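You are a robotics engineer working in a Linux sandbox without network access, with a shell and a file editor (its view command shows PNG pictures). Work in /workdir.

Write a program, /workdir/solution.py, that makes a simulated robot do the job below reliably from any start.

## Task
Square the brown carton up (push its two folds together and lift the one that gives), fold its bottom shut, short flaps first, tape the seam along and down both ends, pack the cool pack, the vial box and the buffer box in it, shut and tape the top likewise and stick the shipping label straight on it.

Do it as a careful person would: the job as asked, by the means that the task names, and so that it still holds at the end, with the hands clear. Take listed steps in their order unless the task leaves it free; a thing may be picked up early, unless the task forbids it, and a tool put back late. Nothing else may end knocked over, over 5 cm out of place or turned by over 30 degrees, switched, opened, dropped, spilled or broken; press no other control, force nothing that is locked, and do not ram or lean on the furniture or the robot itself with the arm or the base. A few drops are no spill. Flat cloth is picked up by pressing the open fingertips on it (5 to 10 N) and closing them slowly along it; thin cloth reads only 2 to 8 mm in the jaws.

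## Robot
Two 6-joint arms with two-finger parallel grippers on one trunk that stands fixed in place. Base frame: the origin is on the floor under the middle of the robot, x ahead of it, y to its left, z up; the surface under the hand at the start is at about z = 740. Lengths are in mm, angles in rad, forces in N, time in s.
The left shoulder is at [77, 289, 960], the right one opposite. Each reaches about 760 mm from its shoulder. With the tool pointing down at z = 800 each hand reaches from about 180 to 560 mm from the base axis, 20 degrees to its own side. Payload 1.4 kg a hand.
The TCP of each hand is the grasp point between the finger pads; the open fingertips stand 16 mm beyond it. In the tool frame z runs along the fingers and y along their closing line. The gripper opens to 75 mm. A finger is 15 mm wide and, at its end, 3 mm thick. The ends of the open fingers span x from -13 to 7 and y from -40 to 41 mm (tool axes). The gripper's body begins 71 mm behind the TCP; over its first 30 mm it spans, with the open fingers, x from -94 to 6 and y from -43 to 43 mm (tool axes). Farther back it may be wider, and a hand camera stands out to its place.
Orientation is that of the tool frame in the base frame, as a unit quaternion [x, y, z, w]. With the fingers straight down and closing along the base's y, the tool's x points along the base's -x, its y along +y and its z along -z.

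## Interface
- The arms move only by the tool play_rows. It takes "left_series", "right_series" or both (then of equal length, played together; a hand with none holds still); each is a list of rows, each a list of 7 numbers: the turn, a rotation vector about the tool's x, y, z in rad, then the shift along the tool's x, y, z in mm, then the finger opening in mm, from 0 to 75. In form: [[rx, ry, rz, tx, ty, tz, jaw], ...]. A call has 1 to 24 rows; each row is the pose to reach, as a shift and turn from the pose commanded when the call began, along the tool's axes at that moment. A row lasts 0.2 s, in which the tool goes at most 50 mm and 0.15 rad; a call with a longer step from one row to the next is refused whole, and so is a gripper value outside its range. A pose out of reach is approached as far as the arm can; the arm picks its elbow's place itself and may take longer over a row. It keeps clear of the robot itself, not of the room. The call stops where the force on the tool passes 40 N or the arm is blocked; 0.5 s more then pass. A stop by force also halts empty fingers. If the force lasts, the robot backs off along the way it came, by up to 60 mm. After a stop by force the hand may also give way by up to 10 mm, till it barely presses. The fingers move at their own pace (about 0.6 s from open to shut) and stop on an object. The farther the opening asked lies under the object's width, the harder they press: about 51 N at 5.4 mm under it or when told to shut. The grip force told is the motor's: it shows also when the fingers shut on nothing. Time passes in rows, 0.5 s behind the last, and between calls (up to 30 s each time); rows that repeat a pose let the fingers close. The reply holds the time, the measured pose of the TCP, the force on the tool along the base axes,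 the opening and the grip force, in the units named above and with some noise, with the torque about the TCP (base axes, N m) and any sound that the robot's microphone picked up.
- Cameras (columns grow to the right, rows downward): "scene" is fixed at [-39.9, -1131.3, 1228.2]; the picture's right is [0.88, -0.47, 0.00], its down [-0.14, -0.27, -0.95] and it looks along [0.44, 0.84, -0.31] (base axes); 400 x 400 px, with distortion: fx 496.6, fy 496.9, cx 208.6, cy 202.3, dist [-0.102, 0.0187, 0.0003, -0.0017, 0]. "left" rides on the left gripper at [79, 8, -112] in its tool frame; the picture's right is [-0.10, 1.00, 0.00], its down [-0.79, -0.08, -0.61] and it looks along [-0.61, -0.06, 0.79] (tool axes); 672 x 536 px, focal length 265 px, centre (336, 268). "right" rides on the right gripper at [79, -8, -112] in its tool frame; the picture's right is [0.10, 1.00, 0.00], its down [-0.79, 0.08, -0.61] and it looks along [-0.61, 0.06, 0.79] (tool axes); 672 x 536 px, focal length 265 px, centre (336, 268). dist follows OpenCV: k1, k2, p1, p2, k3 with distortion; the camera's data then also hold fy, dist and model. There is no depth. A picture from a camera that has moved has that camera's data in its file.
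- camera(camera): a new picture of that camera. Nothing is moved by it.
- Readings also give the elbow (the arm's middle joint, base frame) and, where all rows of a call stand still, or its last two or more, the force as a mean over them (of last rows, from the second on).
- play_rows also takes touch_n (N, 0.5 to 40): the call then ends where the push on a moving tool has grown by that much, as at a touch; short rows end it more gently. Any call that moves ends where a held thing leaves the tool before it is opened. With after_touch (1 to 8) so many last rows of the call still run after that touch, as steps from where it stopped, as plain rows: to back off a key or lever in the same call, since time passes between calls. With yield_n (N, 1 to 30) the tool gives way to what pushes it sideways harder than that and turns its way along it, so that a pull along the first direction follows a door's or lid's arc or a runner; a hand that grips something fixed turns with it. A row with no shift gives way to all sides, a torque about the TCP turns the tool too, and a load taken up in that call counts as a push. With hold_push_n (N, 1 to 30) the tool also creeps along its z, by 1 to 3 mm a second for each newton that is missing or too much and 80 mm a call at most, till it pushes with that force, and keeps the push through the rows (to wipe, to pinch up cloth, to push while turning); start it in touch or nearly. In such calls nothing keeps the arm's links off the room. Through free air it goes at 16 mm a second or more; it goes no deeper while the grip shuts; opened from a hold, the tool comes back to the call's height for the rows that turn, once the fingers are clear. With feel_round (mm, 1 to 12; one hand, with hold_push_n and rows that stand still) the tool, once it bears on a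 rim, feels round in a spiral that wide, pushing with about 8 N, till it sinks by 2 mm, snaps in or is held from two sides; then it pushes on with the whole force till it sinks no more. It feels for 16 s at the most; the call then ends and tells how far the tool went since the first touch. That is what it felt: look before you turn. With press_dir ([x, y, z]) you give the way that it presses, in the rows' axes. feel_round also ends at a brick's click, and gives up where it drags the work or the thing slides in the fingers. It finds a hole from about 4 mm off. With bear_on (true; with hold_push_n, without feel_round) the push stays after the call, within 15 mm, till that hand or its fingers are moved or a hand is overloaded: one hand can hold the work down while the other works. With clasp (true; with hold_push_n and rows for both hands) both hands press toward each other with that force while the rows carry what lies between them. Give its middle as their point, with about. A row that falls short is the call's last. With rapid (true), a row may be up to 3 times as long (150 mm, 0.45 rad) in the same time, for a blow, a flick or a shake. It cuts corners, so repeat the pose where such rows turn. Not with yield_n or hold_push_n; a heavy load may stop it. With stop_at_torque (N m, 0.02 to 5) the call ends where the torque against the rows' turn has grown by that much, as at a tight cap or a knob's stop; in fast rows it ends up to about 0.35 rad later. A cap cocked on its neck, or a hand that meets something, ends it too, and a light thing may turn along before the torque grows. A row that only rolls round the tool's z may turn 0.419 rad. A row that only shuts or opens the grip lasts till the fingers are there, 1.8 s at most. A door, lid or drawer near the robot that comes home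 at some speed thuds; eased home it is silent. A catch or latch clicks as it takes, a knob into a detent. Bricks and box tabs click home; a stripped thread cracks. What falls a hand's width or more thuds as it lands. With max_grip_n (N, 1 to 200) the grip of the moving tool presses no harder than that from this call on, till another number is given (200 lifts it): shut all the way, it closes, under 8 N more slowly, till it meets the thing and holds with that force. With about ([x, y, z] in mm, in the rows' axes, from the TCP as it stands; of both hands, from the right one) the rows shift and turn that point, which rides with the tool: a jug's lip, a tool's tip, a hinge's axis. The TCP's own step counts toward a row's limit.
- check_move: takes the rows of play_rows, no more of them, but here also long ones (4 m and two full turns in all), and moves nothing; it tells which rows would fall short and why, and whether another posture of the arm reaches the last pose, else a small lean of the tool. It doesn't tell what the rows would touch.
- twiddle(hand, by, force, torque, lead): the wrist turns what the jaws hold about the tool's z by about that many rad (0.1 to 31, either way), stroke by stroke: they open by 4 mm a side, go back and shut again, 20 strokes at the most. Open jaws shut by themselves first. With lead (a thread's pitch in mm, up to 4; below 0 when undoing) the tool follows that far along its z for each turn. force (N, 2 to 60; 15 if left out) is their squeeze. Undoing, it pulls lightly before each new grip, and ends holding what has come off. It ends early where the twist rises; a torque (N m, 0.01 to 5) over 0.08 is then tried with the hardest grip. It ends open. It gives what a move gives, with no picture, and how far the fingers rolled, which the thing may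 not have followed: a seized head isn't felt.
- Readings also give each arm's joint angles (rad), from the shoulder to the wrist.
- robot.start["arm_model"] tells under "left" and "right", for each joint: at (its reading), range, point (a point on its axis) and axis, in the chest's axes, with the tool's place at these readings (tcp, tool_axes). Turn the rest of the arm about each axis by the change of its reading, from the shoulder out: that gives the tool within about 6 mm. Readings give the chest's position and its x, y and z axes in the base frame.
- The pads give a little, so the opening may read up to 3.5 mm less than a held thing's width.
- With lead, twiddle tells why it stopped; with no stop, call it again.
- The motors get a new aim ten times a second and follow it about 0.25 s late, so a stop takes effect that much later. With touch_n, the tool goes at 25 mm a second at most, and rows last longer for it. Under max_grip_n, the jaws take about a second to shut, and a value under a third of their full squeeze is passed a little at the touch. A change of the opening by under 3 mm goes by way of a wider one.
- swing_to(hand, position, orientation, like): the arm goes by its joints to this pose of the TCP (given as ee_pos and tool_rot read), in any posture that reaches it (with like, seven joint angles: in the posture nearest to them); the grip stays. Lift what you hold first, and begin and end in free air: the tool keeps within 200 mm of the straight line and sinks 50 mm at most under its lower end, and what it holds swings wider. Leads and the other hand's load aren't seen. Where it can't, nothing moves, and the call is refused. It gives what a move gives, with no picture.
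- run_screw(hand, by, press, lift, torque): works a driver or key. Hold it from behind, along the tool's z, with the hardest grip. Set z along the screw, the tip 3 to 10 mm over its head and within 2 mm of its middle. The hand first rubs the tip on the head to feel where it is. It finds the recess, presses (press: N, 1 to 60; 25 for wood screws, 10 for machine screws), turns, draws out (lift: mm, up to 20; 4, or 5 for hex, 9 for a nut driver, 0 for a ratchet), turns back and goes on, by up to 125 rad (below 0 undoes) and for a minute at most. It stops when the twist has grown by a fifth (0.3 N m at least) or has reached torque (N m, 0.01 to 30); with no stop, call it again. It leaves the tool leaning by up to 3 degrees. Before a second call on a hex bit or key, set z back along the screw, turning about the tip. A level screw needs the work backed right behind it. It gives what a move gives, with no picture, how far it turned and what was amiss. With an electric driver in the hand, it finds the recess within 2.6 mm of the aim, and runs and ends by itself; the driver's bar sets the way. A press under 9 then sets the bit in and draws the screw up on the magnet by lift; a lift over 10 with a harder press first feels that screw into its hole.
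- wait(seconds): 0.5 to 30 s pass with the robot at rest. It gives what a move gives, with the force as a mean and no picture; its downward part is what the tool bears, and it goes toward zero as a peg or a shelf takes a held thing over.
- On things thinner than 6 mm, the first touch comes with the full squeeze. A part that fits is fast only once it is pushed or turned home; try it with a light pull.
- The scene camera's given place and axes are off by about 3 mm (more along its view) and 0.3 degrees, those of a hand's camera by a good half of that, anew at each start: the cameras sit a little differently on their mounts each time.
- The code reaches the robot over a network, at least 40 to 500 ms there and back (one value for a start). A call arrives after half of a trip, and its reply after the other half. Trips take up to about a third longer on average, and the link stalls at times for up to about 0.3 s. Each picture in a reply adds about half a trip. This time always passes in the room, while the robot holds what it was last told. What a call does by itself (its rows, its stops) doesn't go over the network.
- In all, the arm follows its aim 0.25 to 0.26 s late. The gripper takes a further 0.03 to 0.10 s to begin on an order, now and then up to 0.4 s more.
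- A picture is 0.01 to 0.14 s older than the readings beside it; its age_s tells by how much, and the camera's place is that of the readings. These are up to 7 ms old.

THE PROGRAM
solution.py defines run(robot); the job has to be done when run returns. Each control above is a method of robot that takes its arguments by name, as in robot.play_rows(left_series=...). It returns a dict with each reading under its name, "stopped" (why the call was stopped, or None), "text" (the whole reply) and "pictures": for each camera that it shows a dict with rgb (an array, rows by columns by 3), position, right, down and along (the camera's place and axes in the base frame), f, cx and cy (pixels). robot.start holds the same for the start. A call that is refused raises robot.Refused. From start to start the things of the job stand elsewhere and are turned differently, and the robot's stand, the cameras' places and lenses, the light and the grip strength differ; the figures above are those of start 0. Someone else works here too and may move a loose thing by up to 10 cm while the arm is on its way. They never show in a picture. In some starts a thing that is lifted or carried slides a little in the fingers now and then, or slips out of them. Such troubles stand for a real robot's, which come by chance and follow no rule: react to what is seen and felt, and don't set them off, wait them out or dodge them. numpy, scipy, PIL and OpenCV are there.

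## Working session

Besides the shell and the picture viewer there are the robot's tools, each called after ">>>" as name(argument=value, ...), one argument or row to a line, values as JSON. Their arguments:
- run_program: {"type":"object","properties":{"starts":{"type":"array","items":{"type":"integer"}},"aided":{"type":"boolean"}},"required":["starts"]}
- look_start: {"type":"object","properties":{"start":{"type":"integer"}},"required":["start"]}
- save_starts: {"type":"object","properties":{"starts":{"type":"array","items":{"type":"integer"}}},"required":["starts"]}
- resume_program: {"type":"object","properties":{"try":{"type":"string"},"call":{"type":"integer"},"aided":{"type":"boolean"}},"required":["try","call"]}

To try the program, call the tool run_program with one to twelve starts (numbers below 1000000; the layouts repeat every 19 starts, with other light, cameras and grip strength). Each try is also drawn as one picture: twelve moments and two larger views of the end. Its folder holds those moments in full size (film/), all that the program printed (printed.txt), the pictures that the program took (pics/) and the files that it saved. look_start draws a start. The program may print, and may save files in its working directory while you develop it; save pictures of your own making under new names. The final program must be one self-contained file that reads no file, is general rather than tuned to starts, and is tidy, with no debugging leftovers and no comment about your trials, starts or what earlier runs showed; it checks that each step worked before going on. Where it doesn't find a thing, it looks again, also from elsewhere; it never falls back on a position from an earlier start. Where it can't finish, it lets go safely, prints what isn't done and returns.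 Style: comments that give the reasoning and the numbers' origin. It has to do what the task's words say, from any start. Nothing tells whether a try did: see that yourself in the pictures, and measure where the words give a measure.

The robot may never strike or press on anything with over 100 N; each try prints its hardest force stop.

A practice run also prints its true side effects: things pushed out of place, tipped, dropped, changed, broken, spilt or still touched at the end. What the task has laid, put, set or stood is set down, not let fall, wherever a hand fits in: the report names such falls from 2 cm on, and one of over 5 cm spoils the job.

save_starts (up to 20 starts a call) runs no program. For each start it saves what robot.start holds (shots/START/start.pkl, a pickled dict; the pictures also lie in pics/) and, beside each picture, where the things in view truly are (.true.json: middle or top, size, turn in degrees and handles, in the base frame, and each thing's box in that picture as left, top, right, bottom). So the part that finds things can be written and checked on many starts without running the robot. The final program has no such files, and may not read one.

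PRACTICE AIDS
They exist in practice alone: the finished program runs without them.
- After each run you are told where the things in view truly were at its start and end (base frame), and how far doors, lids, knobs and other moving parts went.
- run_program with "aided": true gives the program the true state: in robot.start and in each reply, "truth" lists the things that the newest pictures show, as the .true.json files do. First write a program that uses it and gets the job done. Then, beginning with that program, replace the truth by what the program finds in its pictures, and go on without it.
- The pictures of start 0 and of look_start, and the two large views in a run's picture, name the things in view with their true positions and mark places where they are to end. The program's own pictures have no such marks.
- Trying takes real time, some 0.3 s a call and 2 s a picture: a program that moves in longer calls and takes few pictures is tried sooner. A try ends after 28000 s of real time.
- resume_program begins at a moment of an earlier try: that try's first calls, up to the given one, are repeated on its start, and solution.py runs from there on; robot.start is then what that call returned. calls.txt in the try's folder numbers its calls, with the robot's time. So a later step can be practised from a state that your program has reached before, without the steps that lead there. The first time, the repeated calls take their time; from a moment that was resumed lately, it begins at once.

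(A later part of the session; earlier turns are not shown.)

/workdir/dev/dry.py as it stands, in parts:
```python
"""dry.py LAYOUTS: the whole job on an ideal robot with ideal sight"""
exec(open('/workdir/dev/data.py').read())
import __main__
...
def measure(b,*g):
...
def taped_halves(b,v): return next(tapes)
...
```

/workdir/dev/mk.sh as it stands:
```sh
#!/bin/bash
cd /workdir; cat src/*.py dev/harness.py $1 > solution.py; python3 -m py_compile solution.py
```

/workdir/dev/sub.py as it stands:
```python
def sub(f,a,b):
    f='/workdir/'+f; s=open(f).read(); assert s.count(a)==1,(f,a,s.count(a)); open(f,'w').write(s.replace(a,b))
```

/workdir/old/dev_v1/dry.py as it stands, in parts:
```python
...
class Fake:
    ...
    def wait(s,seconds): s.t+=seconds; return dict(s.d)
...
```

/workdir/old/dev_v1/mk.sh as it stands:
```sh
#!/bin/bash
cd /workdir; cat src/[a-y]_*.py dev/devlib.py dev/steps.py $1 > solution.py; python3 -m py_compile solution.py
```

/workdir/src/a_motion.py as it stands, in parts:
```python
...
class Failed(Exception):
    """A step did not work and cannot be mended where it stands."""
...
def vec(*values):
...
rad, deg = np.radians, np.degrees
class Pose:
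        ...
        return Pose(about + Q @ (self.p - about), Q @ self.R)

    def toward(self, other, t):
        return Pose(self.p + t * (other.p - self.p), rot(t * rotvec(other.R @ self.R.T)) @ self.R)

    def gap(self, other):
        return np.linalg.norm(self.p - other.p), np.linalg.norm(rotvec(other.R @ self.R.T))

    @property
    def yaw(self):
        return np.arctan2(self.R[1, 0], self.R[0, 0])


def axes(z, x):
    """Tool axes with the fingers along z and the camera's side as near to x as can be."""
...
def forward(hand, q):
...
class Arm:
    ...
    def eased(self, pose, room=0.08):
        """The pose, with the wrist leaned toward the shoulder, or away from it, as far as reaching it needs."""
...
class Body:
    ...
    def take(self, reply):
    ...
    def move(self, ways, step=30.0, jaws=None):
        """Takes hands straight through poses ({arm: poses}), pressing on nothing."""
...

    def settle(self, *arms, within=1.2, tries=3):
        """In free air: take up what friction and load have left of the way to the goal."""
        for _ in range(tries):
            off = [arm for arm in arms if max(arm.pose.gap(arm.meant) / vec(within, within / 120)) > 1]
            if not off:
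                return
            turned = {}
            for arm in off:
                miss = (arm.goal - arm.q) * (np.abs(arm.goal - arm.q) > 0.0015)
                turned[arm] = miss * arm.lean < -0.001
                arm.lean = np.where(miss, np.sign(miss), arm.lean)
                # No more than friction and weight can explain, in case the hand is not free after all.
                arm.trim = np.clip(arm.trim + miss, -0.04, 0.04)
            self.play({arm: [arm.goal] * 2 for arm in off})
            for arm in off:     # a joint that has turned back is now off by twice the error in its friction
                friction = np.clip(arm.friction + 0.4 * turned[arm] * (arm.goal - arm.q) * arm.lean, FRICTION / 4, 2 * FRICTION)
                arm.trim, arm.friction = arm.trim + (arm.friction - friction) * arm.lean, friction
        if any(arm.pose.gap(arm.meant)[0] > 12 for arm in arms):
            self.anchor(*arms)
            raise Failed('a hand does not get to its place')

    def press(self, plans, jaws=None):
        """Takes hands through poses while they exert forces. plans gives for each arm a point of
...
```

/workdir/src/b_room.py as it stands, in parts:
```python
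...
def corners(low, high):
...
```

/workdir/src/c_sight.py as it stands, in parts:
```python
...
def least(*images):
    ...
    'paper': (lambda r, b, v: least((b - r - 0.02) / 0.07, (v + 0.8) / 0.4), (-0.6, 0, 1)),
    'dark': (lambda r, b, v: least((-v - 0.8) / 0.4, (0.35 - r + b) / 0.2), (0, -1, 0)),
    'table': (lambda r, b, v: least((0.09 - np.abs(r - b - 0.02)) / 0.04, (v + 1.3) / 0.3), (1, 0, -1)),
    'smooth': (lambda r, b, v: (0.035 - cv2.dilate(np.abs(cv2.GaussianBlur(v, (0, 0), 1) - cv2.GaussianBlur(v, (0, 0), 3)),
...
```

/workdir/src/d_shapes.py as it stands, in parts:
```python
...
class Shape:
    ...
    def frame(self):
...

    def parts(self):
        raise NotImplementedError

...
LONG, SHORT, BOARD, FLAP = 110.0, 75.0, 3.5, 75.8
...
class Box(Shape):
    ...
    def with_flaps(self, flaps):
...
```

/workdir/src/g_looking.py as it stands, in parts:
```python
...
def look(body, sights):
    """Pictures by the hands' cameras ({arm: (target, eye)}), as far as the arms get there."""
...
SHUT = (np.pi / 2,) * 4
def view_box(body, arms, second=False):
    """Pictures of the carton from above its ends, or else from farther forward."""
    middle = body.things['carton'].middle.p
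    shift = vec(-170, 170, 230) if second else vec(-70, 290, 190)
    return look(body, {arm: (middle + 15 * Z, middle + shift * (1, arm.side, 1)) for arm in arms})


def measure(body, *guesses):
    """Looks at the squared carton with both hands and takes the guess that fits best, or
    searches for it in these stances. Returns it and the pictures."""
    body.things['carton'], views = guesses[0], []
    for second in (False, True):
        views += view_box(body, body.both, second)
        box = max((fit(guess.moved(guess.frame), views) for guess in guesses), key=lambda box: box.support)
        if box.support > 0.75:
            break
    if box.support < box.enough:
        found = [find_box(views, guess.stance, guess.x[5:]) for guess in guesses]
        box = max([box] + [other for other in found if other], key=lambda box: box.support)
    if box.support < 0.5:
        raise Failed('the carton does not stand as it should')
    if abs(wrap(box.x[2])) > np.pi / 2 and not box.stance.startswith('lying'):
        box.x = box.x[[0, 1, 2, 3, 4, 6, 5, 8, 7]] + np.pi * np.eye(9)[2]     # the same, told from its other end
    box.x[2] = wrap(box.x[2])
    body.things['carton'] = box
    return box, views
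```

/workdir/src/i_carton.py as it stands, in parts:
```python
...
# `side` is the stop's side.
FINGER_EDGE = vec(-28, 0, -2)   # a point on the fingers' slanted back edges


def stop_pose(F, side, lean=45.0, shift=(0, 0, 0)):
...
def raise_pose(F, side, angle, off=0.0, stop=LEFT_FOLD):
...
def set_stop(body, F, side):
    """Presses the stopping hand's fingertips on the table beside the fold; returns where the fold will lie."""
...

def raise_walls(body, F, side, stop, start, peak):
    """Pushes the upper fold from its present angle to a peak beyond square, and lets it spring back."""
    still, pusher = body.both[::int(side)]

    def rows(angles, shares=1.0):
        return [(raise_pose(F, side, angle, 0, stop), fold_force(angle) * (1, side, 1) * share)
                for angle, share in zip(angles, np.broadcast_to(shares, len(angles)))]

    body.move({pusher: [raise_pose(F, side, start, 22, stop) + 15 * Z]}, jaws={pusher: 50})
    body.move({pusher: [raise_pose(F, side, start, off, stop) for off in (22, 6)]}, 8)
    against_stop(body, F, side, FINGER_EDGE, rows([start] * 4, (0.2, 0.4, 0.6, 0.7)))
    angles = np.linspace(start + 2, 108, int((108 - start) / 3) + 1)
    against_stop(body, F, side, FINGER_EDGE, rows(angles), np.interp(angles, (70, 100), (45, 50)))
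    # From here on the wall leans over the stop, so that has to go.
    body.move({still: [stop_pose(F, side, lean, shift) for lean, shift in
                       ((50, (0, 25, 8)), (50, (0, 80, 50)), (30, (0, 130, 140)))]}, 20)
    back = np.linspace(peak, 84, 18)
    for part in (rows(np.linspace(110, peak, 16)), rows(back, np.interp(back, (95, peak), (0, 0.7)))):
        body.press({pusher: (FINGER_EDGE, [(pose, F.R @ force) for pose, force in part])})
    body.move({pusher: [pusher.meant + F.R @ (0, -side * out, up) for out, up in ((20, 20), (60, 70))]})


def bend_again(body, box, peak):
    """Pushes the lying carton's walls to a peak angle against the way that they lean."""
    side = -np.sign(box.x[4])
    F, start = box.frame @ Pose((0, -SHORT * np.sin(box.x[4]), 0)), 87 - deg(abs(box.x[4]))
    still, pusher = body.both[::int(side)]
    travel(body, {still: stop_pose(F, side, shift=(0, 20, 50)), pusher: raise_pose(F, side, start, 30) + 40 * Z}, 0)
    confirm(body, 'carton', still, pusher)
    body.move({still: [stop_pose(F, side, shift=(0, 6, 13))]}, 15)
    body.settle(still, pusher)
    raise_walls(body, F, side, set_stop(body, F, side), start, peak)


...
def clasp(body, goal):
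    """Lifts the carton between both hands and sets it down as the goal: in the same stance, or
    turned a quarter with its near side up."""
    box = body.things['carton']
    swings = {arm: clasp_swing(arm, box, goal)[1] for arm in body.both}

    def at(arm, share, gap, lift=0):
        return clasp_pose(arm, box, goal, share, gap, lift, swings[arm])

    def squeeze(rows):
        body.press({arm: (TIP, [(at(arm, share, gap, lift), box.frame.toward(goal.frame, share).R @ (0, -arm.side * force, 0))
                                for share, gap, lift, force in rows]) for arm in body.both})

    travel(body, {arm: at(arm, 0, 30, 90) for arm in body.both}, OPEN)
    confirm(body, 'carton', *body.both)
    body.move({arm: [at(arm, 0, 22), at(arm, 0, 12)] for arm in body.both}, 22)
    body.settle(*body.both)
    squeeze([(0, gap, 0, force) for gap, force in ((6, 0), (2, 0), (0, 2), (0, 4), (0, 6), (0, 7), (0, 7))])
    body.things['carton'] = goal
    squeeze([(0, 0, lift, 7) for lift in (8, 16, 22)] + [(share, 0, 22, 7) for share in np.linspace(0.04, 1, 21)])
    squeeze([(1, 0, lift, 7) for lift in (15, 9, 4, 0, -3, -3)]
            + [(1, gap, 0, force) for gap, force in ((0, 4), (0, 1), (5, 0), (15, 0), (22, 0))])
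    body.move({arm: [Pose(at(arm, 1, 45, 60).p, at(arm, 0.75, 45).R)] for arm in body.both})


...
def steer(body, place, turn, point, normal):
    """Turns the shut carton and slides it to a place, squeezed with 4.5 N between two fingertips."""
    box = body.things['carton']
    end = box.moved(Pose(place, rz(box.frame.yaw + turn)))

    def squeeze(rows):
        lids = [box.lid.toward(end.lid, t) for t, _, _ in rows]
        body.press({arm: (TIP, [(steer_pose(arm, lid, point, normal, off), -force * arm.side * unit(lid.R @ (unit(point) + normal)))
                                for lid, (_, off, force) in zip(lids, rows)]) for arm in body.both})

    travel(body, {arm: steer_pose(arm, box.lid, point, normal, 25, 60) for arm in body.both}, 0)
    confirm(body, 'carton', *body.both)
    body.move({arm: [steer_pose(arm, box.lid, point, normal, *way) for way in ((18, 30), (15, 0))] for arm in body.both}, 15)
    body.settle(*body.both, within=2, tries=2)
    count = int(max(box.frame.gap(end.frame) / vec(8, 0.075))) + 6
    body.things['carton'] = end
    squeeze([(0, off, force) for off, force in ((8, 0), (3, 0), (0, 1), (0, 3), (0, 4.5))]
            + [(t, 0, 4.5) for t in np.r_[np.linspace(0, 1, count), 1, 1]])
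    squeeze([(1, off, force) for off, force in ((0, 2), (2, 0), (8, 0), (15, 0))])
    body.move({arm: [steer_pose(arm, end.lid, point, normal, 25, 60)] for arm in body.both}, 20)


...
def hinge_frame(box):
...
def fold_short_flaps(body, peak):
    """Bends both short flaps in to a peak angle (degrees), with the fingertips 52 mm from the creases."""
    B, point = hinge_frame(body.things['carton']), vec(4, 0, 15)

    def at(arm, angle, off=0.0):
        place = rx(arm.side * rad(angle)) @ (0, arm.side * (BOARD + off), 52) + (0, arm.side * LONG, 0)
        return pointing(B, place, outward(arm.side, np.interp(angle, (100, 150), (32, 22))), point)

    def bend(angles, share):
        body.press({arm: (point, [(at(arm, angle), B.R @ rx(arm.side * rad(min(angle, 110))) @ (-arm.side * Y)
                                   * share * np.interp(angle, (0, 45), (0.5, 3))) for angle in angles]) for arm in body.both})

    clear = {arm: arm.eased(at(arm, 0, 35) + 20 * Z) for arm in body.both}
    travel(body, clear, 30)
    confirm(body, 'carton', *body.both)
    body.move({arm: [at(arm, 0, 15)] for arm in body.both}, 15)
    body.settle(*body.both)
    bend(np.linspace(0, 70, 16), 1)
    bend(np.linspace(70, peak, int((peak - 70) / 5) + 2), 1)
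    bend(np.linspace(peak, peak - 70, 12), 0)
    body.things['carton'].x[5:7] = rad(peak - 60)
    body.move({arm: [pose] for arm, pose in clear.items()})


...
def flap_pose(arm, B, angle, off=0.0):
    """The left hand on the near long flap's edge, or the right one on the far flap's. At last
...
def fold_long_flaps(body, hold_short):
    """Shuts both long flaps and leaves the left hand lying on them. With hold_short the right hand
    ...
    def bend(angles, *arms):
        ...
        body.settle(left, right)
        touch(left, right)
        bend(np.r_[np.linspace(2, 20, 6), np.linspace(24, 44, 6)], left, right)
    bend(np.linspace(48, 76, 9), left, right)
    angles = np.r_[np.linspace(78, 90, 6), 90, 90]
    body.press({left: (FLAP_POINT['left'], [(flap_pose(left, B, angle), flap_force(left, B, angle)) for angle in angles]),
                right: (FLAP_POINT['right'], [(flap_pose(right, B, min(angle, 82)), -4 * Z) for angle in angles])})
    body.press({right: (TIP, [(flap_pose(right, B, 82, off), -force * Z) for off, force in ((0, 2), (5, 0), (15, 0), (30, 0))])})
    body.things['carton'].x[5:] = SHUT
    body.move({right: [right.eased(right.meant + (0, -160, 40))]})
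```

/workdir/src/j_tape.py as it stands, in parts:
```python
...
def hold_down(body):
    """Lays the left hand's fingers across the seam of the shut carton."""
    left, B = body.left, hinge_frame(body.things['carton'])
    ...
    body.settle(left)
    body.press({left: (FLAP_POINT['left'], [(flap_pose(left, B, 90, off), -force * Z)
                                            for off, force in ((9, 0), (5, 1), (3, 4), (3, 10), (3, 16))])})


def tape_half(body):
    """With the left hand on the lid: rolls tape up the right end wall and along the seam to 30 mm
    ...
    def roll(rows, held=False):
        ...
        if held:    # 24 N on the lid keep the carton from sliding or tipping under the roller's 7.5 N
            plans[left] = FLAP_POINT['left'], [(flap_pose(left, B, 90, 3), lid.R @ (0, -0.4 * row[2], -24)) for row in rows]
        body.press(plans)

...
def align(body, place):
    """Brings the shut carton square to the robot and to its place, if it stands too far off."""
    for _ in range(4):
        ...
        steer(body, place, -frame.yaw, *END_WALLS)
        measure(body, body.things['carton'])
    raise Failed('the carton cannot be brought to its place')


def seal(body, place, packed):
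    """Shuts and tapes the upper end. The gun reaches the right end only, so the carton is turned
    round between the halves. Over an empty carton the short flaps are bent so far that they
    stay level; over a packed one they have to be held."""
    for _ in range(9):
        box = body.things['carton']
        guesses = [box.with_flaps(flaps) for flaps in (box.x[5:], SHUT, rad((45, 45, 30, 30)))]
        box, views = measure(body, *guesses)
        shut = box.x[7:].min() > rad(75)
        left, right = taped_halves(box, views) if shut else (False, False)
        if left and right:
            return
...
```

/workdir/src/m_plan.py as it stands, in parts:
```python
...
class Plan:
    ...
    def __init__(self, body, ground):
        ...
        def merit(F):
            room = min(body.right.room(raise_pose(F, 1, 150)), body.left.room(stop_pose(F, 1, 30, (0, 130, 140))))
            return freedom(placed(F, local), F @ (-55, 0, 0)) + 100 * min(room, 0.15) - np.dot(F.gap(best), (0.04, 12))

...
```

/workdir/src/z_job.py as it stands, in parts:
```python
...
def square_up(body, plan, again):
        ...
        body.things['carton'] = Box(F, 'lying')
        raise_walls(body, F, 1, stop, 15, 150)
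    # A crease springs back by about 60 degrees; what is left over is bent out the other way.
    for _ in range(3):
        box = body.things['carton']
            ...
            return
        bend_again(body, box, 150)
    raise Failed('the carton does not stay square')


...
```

```bash
cd /workdir && cat > tmp/e2.py <<'EOF'
import sys; sys.path.insert(0,'/workdir/dev')
from sub import sub
sub('src/c_sight.py',"""    'dark': (lambda r, b, v: least((-v - 0.8) / 0.4, (0.35 - r + b) / 0.2), (0, -1, 0)),\n""","")
sub('src/a_motion.py','''    def settle(self,''','''    def wait(self, seconds):
        self.take(self.robot.wait(seconds=seconds))

    def settle(self,''')
f='src/i_carton.py'
sub(f,'''def raise_walls(body, F, side, stop, start, peak):
    """Pushes the upper fold from its present angle to a peak beyond square, and lets it spring back."""''',
'''def raise_walls(body, F, side, stop, start):
    """Pushes the upper fold from its present angle far beyond square, holds it there while the
    creases take a set, and lets it spring back."""''')
sub(f,'''    back = np.linspace(peak, 84, 18)
    for part in (rows(np.linspace(110, peak, 16)), rows(back, np.interp(back, (95, peak), (0, 0.7)))):
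        body.press({pusher: (FINGER_EDGE, [(pose, F.R @ force) for pose, force in part])})
''','''    back = np.linspace(WALL_PEAK, 84, 18)
    for part, seconds in ((rows(np.linspace(110, WALL_PEAK, 14)), 5), (rows(back, np.interp(back, (95, WALL_PEAK), (0, 0.7))), 0.5)):
        body.press({pusher: (FINGER_EDGE, [(pose, F.R @ force) for pose, force in part])})
        body.wait(seconds)
''')
sub(f,'''FINGER_EDGE = vec(-28, 0, -2)   # a point on the fingers' slanted back edges
''','''FINGER_EDGE = vec(-28, 0, -2)   # a point on the fingers' slanted back edges
WALL_PEAK = 142                 # the walls go no farther than 135 degrees, and spring back from there to about 90
''')
sub(f,'''def bend_again(body, box, peak):
    """Pushes the lying carton's walls to a peak angle against the way that they lean."""''','''def bend_again(body, box):
    """Pushes the lying carton's walls over against the way that they lean."""''')
sub(f,"set_stop(body, F, side), start, peak)","set_stop(body, F, side), start)")
sub(f,'''    """Bends both short flaps in to a peak angle (degrees), with the fingertips 52 mm from the creases."""''',
'''    """Bends both short flaps in to a peak angle (degrees), with the fingertips 52 mm from the
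    creases. Held there for 20 s, they keep about 0.6 of that angle; without the wait only half."""''')
sub(f,'''    bend(np.linspace(peak, peak - 70, 12), 0)
    body.things['carton'].x[5:7] = rad(peak - 60)
''','''    body.wait(20)
    bend(np.linspace(peak, peak / 2, 12), 0)
    body.things['carton'].x[5:7] = rad(0.6 * peak)
''')
sub(f,'''    body.things['carton'].x[5:] = SHUT
    body.move({right: [right.eased(right.meant + (0, -160, 40))]})
''','''    body.things['carton'].x[5:] = SHUT
    body.move({right: [right.eased(right.meant + (0, -160, 40))]})
    box = body.things['carton']
    box, _ = measure(body, box, *[box.with_flaps(rad(flaps)) for flaps in ((85, 85, 85, 25), (85, 85, 25, 85))])
    if not box.shut:
        raise Failed('a long flap has slipped from under the hand')
''')
sub('src/d_shapes.py','''    def parts(self):
        u, v = SHORT + BOARD''','''    @property
    def shut(self):
        return self.x[7:].min() > rad(72)

    def parts(self):
        u, v = SHORT + BOARD''')
sub('src/m_plan.py',"raise_pose(F, 1, 150)","raise_pose(F, 1, WALL_PEAK)")
f='src/z_job.py'
sub(f,"raise_walls(body, F, 1, stop, 15, 150)","raise_walls(body, F, 1, stop, 15)")
sub(f,"    # A crease springs back by about 60 degrees; what is left over is bent out the other way.\n","    # A small skew goes when the carton is clasped and its flaps are shut; a greater one is bent out.\n")
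sub(f,"rad(6):","rad(10):")
sub(f,"bend_again(body, box, 150)","bend_again(body, box)")
f='src/g_looking.py'
sub(f,'''    """Pictures of the carton from above its ends, or else from farther forward."""
    middle = body.things['carton'].middle.p
    shift = vec(-170, 170, 230) if second else vec(-70, 290, 190)
    return look(body, {arm: (middle + 15 * Z, middle + shift * (1, arm.side, 1)) for arm in arms})
''','''    """Pictures of the whole carton from above its ends, or else from above its near corners."""
    box = body.things['carton']
    foot, height = box.frame.p, np.vstack(box.parts())[:, 2].max()
    x, y = (-190, 200) if second else (0, 270)
    return look(body, {arm: (foot + height / 4 * Z, foot + (x, y * arm.side, 280 + 0.42 * height)) for arm in arms})
''')
sub(f,'''    """Looks at the squared carton with both hands and takes''','''    """Looks at the squared carton with the free hands and takes''')
sub(f,'''    for second in (False, True):
        views += view_box(body, body.both, second)''','''    for second in (False, True):
        views += view_box(body, [arm for arm in body.both if not arm.busy], second)''')
sub(f,"if box.support > 0.75:","if box.support > 0.85 and len(views) > 1:")
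f='src/j_tape.py'
sub(f,'''    box = body.things['carton']
    lid, B = box.lid, hinge_frame(box)
''','''    lid, on_lid = body.things['carton'].lid, left.meant
''')
sub(f,"[(flap_pose(left, B, 90, 3), lid.R","[(on_lid, lid.R")
sub(f,'''[(flap_pose(left, B, 90, off), -force * Z)
                                            for off, force in ((3, 16), (3, 8), (3, 1), (11, 0), (28, 0))])})
    body.move({left: [left.eased(flap_pose(left, B, 90, 63) + 90 * Y)]})''','''[(on_lid + up * Z, -force * Z) for up, force in ((0, 16), (0, 8), (2, 1), (10, 0), (28, 0))])})
    body.move({left: [left.eased(on_lid + (-18, 90, 62))]})''')
sub(f,'''    """Brings the shut carton square''','''    """Brings the carton square''')
sub(f,'''    for _ in range(9):
        box = body.things['carton']
        guesses = [box.with_flaps(flaps) for flaps in (box.x[5:], SHUT, rad((45, 45, 30, 30)))]
        box, views = measure(body, *guesses)
        shut = box.x[7:].min() > rad(75)
        left, right = taped_halves(box, views) if shut else (False, False)
''','''    bent = False
    for _ in range(9):
        box = body.things['carton']
        guesses = [box.with_flaps(flaps) for flaps in (box.x[5:], SHUT, rad((60, 60, 0, 0)), rad((75, 75, 45, 45)))]
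        box, views = measure(body, *guesses)
        left, right = taped_halves(box, views) if box.shut else (False, False)
        long_open = box.x[7:].max() < rad(25)
''')
sub(f,'''            measure(body, body.things['carton'])
            align(body, place)
        elif shut:
            align(body, place)
            hold_down(body)
            tape_half(body)
        elif box.x[5:7].min() < rad(25):
            fold_short_flaps(body, 103 if packed else 152)
        else:
            fold_long_flaps(body, packed)
            tape_half(body)
''','''            measure(body, body.things['carton'])
        align(body, place)
        if right:
            continue
        if box.shut:
            hold_down(body)
            tape_half(body)
        elif long_open and (not bent or box.x[5:7].min() < rad(25)):
            fold_short_flaps(body, 103 if packed else 152)
            bent = True
        else:
            fold_long_flaps(body, packed and long_open)
            tape_half(body)
''')
sub(f,"    \"\"\"Turns the shut carton","    \"\"\"Turns the carton") if False else None
sub('src/i_carton.py',"Turns the shut carton and slides","Turns the carton and slides")
EOF
python3 tmp/e2.py && sed -n 1,71p dev/dry.py
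```

```text
"""dry.py LAYOUTS: the whole job on an ideal robot with ideal sight"""
exec(open('/workdir/dev/data.py').read())
import __main__
class Fake:
    class Refused(Exception): pass
    def __init__(s,start):
        s.d={k:v for k,v in start.items() if k not in('pictures','call','truth')}; s.d['stopped']=None; s.start=dict(s.d); s.d['t']=0
        s.P={h:forward(h,np.delete(s.d[h+'_joint angles'],2)) for h in SIDE}; s.low=9
    def put(s,h,P):
        q=inverse(h,P); assert joint_room(q)>-0.01,(h,P.p); s.P[h]=P; s.d[h+'_joint angles']=np.insert(q,2,0).tolist()
        if joint_room(q)<.03: note('tight',h,P.p,'%.3f'%joint_room(q))
    def play_rows(s,**k):
        Q={}
        for h in SIDE:
            rows=k.get(h+'_series')
            if rows is None: continue
            assert 1<=len(rows)<=24; P0=last=s.P[h]
            for r in rows:
                P=P0@Pose(r[3:6],rot(r[:3])); g=last.gap(P); assert g[0]<=50 and g[1]<=.15 and 0<=r[6]<=75,(g,r); s.put(h,P); last=P
                if trunk_gap(h,inverse(h,P))<8: note('TRUNK',h,P.p,'%.0f'%trunk_gap(h,inverse(h,P)))
                Q.setdefault(h,[]).append(inverse(h,P))
            a=D.body.arms[h]; near=[t for t in D.body.things.values() if hasattr(t,'width') and t.gap(np.r_[last.p-12*Z,0][None])<12]
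            s.d[h+'_width']=max(rows[-1][6],a.thing.width if a.thing else near[0].width if near else 0); m=len(rows)
        g=min(ball_gap(*[guarded_balls(h,Q[h][i] if h in Q else inverse(h,s.P[h])) for h in SIDE]) for i in range(m))
        if g<22: note('ARMS %.0f'%g)
        s.d['t']+=.2*m+.8; return dict(s.d)
    def swing_to(s,hand,position,orientation,like=None): s.put(hand,Pose(position,Rotation.from_quat(orientation).as_matrix())); return dict(s.d)
def snap_view(b,a): return None
def nearest(*a): return []
def refind(b,name,*a): return b.things[name]
def measure(b,*g):
    b.things['carton']=box=g[0]; view_box(b,b.both); box.x[2]=wrap(box.x[2],np.pi); return box,[]
def gauge_gun(b): pass
def confirm(*a): pass
def seen_inside(b,name,arm):
    box=b.things['carton']; assert look(b,{arm:(box.middle.p,box.frame@(-15,30*arm.side,370))}); return True
tapes=iter([(0,1),(1,0),(1,1)]*2)
def taped_halves(b,v): return next(tapes)
labels=iter([0,1])
def stuck_label(b): box=measure(b,b.things['carton'])[0]; return box.lid@Pose((LABEL_X,0,0),rz(np.pi/2)) if next(labels) else None
_pft=push_folds_together
def push_folds_together(b,F):
    try: _pft(b,F)
    except Failed as e:
        if 'give' not in str(e): raise
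    return LEFT_FOLD
def dump(): pass
def keep(): pass
ims=[]
exec(open('/workdir/tmp/draw.py').read())
for n in map(int,sys.argv[1:]):
    x,S,lf,g=pickle.load(open(f'/workdir/tmp/W_{n}.pkl','rb')); start=pickle.load(open(f'/workdir/runs/{RUNS[n]}_start{n}/log.pkl','rb'))[0]
    for k in ITEMS: S[k]=Item(S[k].frame,k)
    tapes=iter([(0,1),(1,0),(1,1)]*2); labels=iter([0,1]); im=ground_image(g); t0=time.time()
    def survey(b,*a):
        for h in x: b.arms[h].errors.x=x[h].copy()
        b.things={{'flat':'carton','gun':'tape gun'}.get(k,k):s for k,s in S.items()}|{'leaflet':lf or UNSEEN['leaflet']}
        for k,s in b.things.items(): drawthing(im,k,s,1)
        rest(b,*b.both); return Plan(b,g)
    _mr=make_room
    def make_room(b,p):
        _mr(b,p)
        for k,s in b.things.items(): drawthing(im,k,s,3)
        for q in px(p.zone[p.zone[:,2]-p.zone[:,3]<TABLE+45,:3]): im[q[1],q[0]]=(0,160,0)
        if os.environ.get('ROOM'): raise SystemExit
    D.n=0; D.log=open(f'/workdir/tmp/dry_{n}.txt','w'); spy=Spy(Fake(start)); body=D.body=_Body(spy); Body=lambda r:body
    print(n,end=' ',flush=True)
    try: _run(spy)
    except SystemExit: pass
    make_room=_mr; print('   sim %.0f calls %d cpu %.0f'%(D.t,D.n,time.time()-t0),D.plan.places['stilts'].p); cv2.putText(im,str(n),(5,20),0,.7,(0,0,0),2); ims.append(im)
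save(ims,min(3,len(ims)),f=os.environ.get('OUT','/workdir/tmp/m.png'),scale=.75)
```

```bash
cd /workdir && cat > tmp/e3.py <<'EOF'
import sys; sys.path.insert(0,'/workdir/dev')
from sub import sub
sub('src/j_tape.py','''            measure(body, body.things['carton'])
        align(body, place)
        if right:
            continue
''','''            continue
        align(body, place)
''')
sub('dev/dry.py','''    def swing_to(''','''    def wait(s,seconds): s.d['t']+=seconds; return dict(s.d)
    def swing_to(''')
sub('dev/dry.py','view_box(b,b.both)','view_box(b,[a for a in b.both if not a.busy])')
EOF
python3 tmp/e3.py && (python3 dev/dry.py 7 & OUT=/workdir/tmp/m2.png python3 dev/dry.py 3; wait) && grep -h "FAILED\|ARMS\|TRUNK" tmp/dry_7.txt tmp/dry_3.txt | head -20; dev/mk.sh
```

```text
7 3 The carton is packed, taped and labelled.
   sim 1193 calls 489 cpu 88 [388.   0. 740.]
The carton is packed, taped and labelled.
   sim 1207 calls 490 cpu 89 [388.   0. 740.]
#101 t243    ARMS 15
#102 t246    ARMS 11
#103 t247    ARMS 15
#104 t248    ARMS 11
#105 t249    ARMS 11
#106 t251    ARMS -0
#107 t252    ARMS -6
#108 t254    ARMS 0
#109 t255    ARMS 2
#110 t257    ARMS 2
#111 t258    ARMS 5
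#112 t259    ARMS 7
#113 t261    ARMS 1
#114 t263    ARMS 10
#309 t767    ARMS 12
#310 t770    ARMS 10
#311 t771    ARMS 13
#312 t772    ARMS 10
#313 t774    ARMS -7
#314 t776    ARMS -9
```

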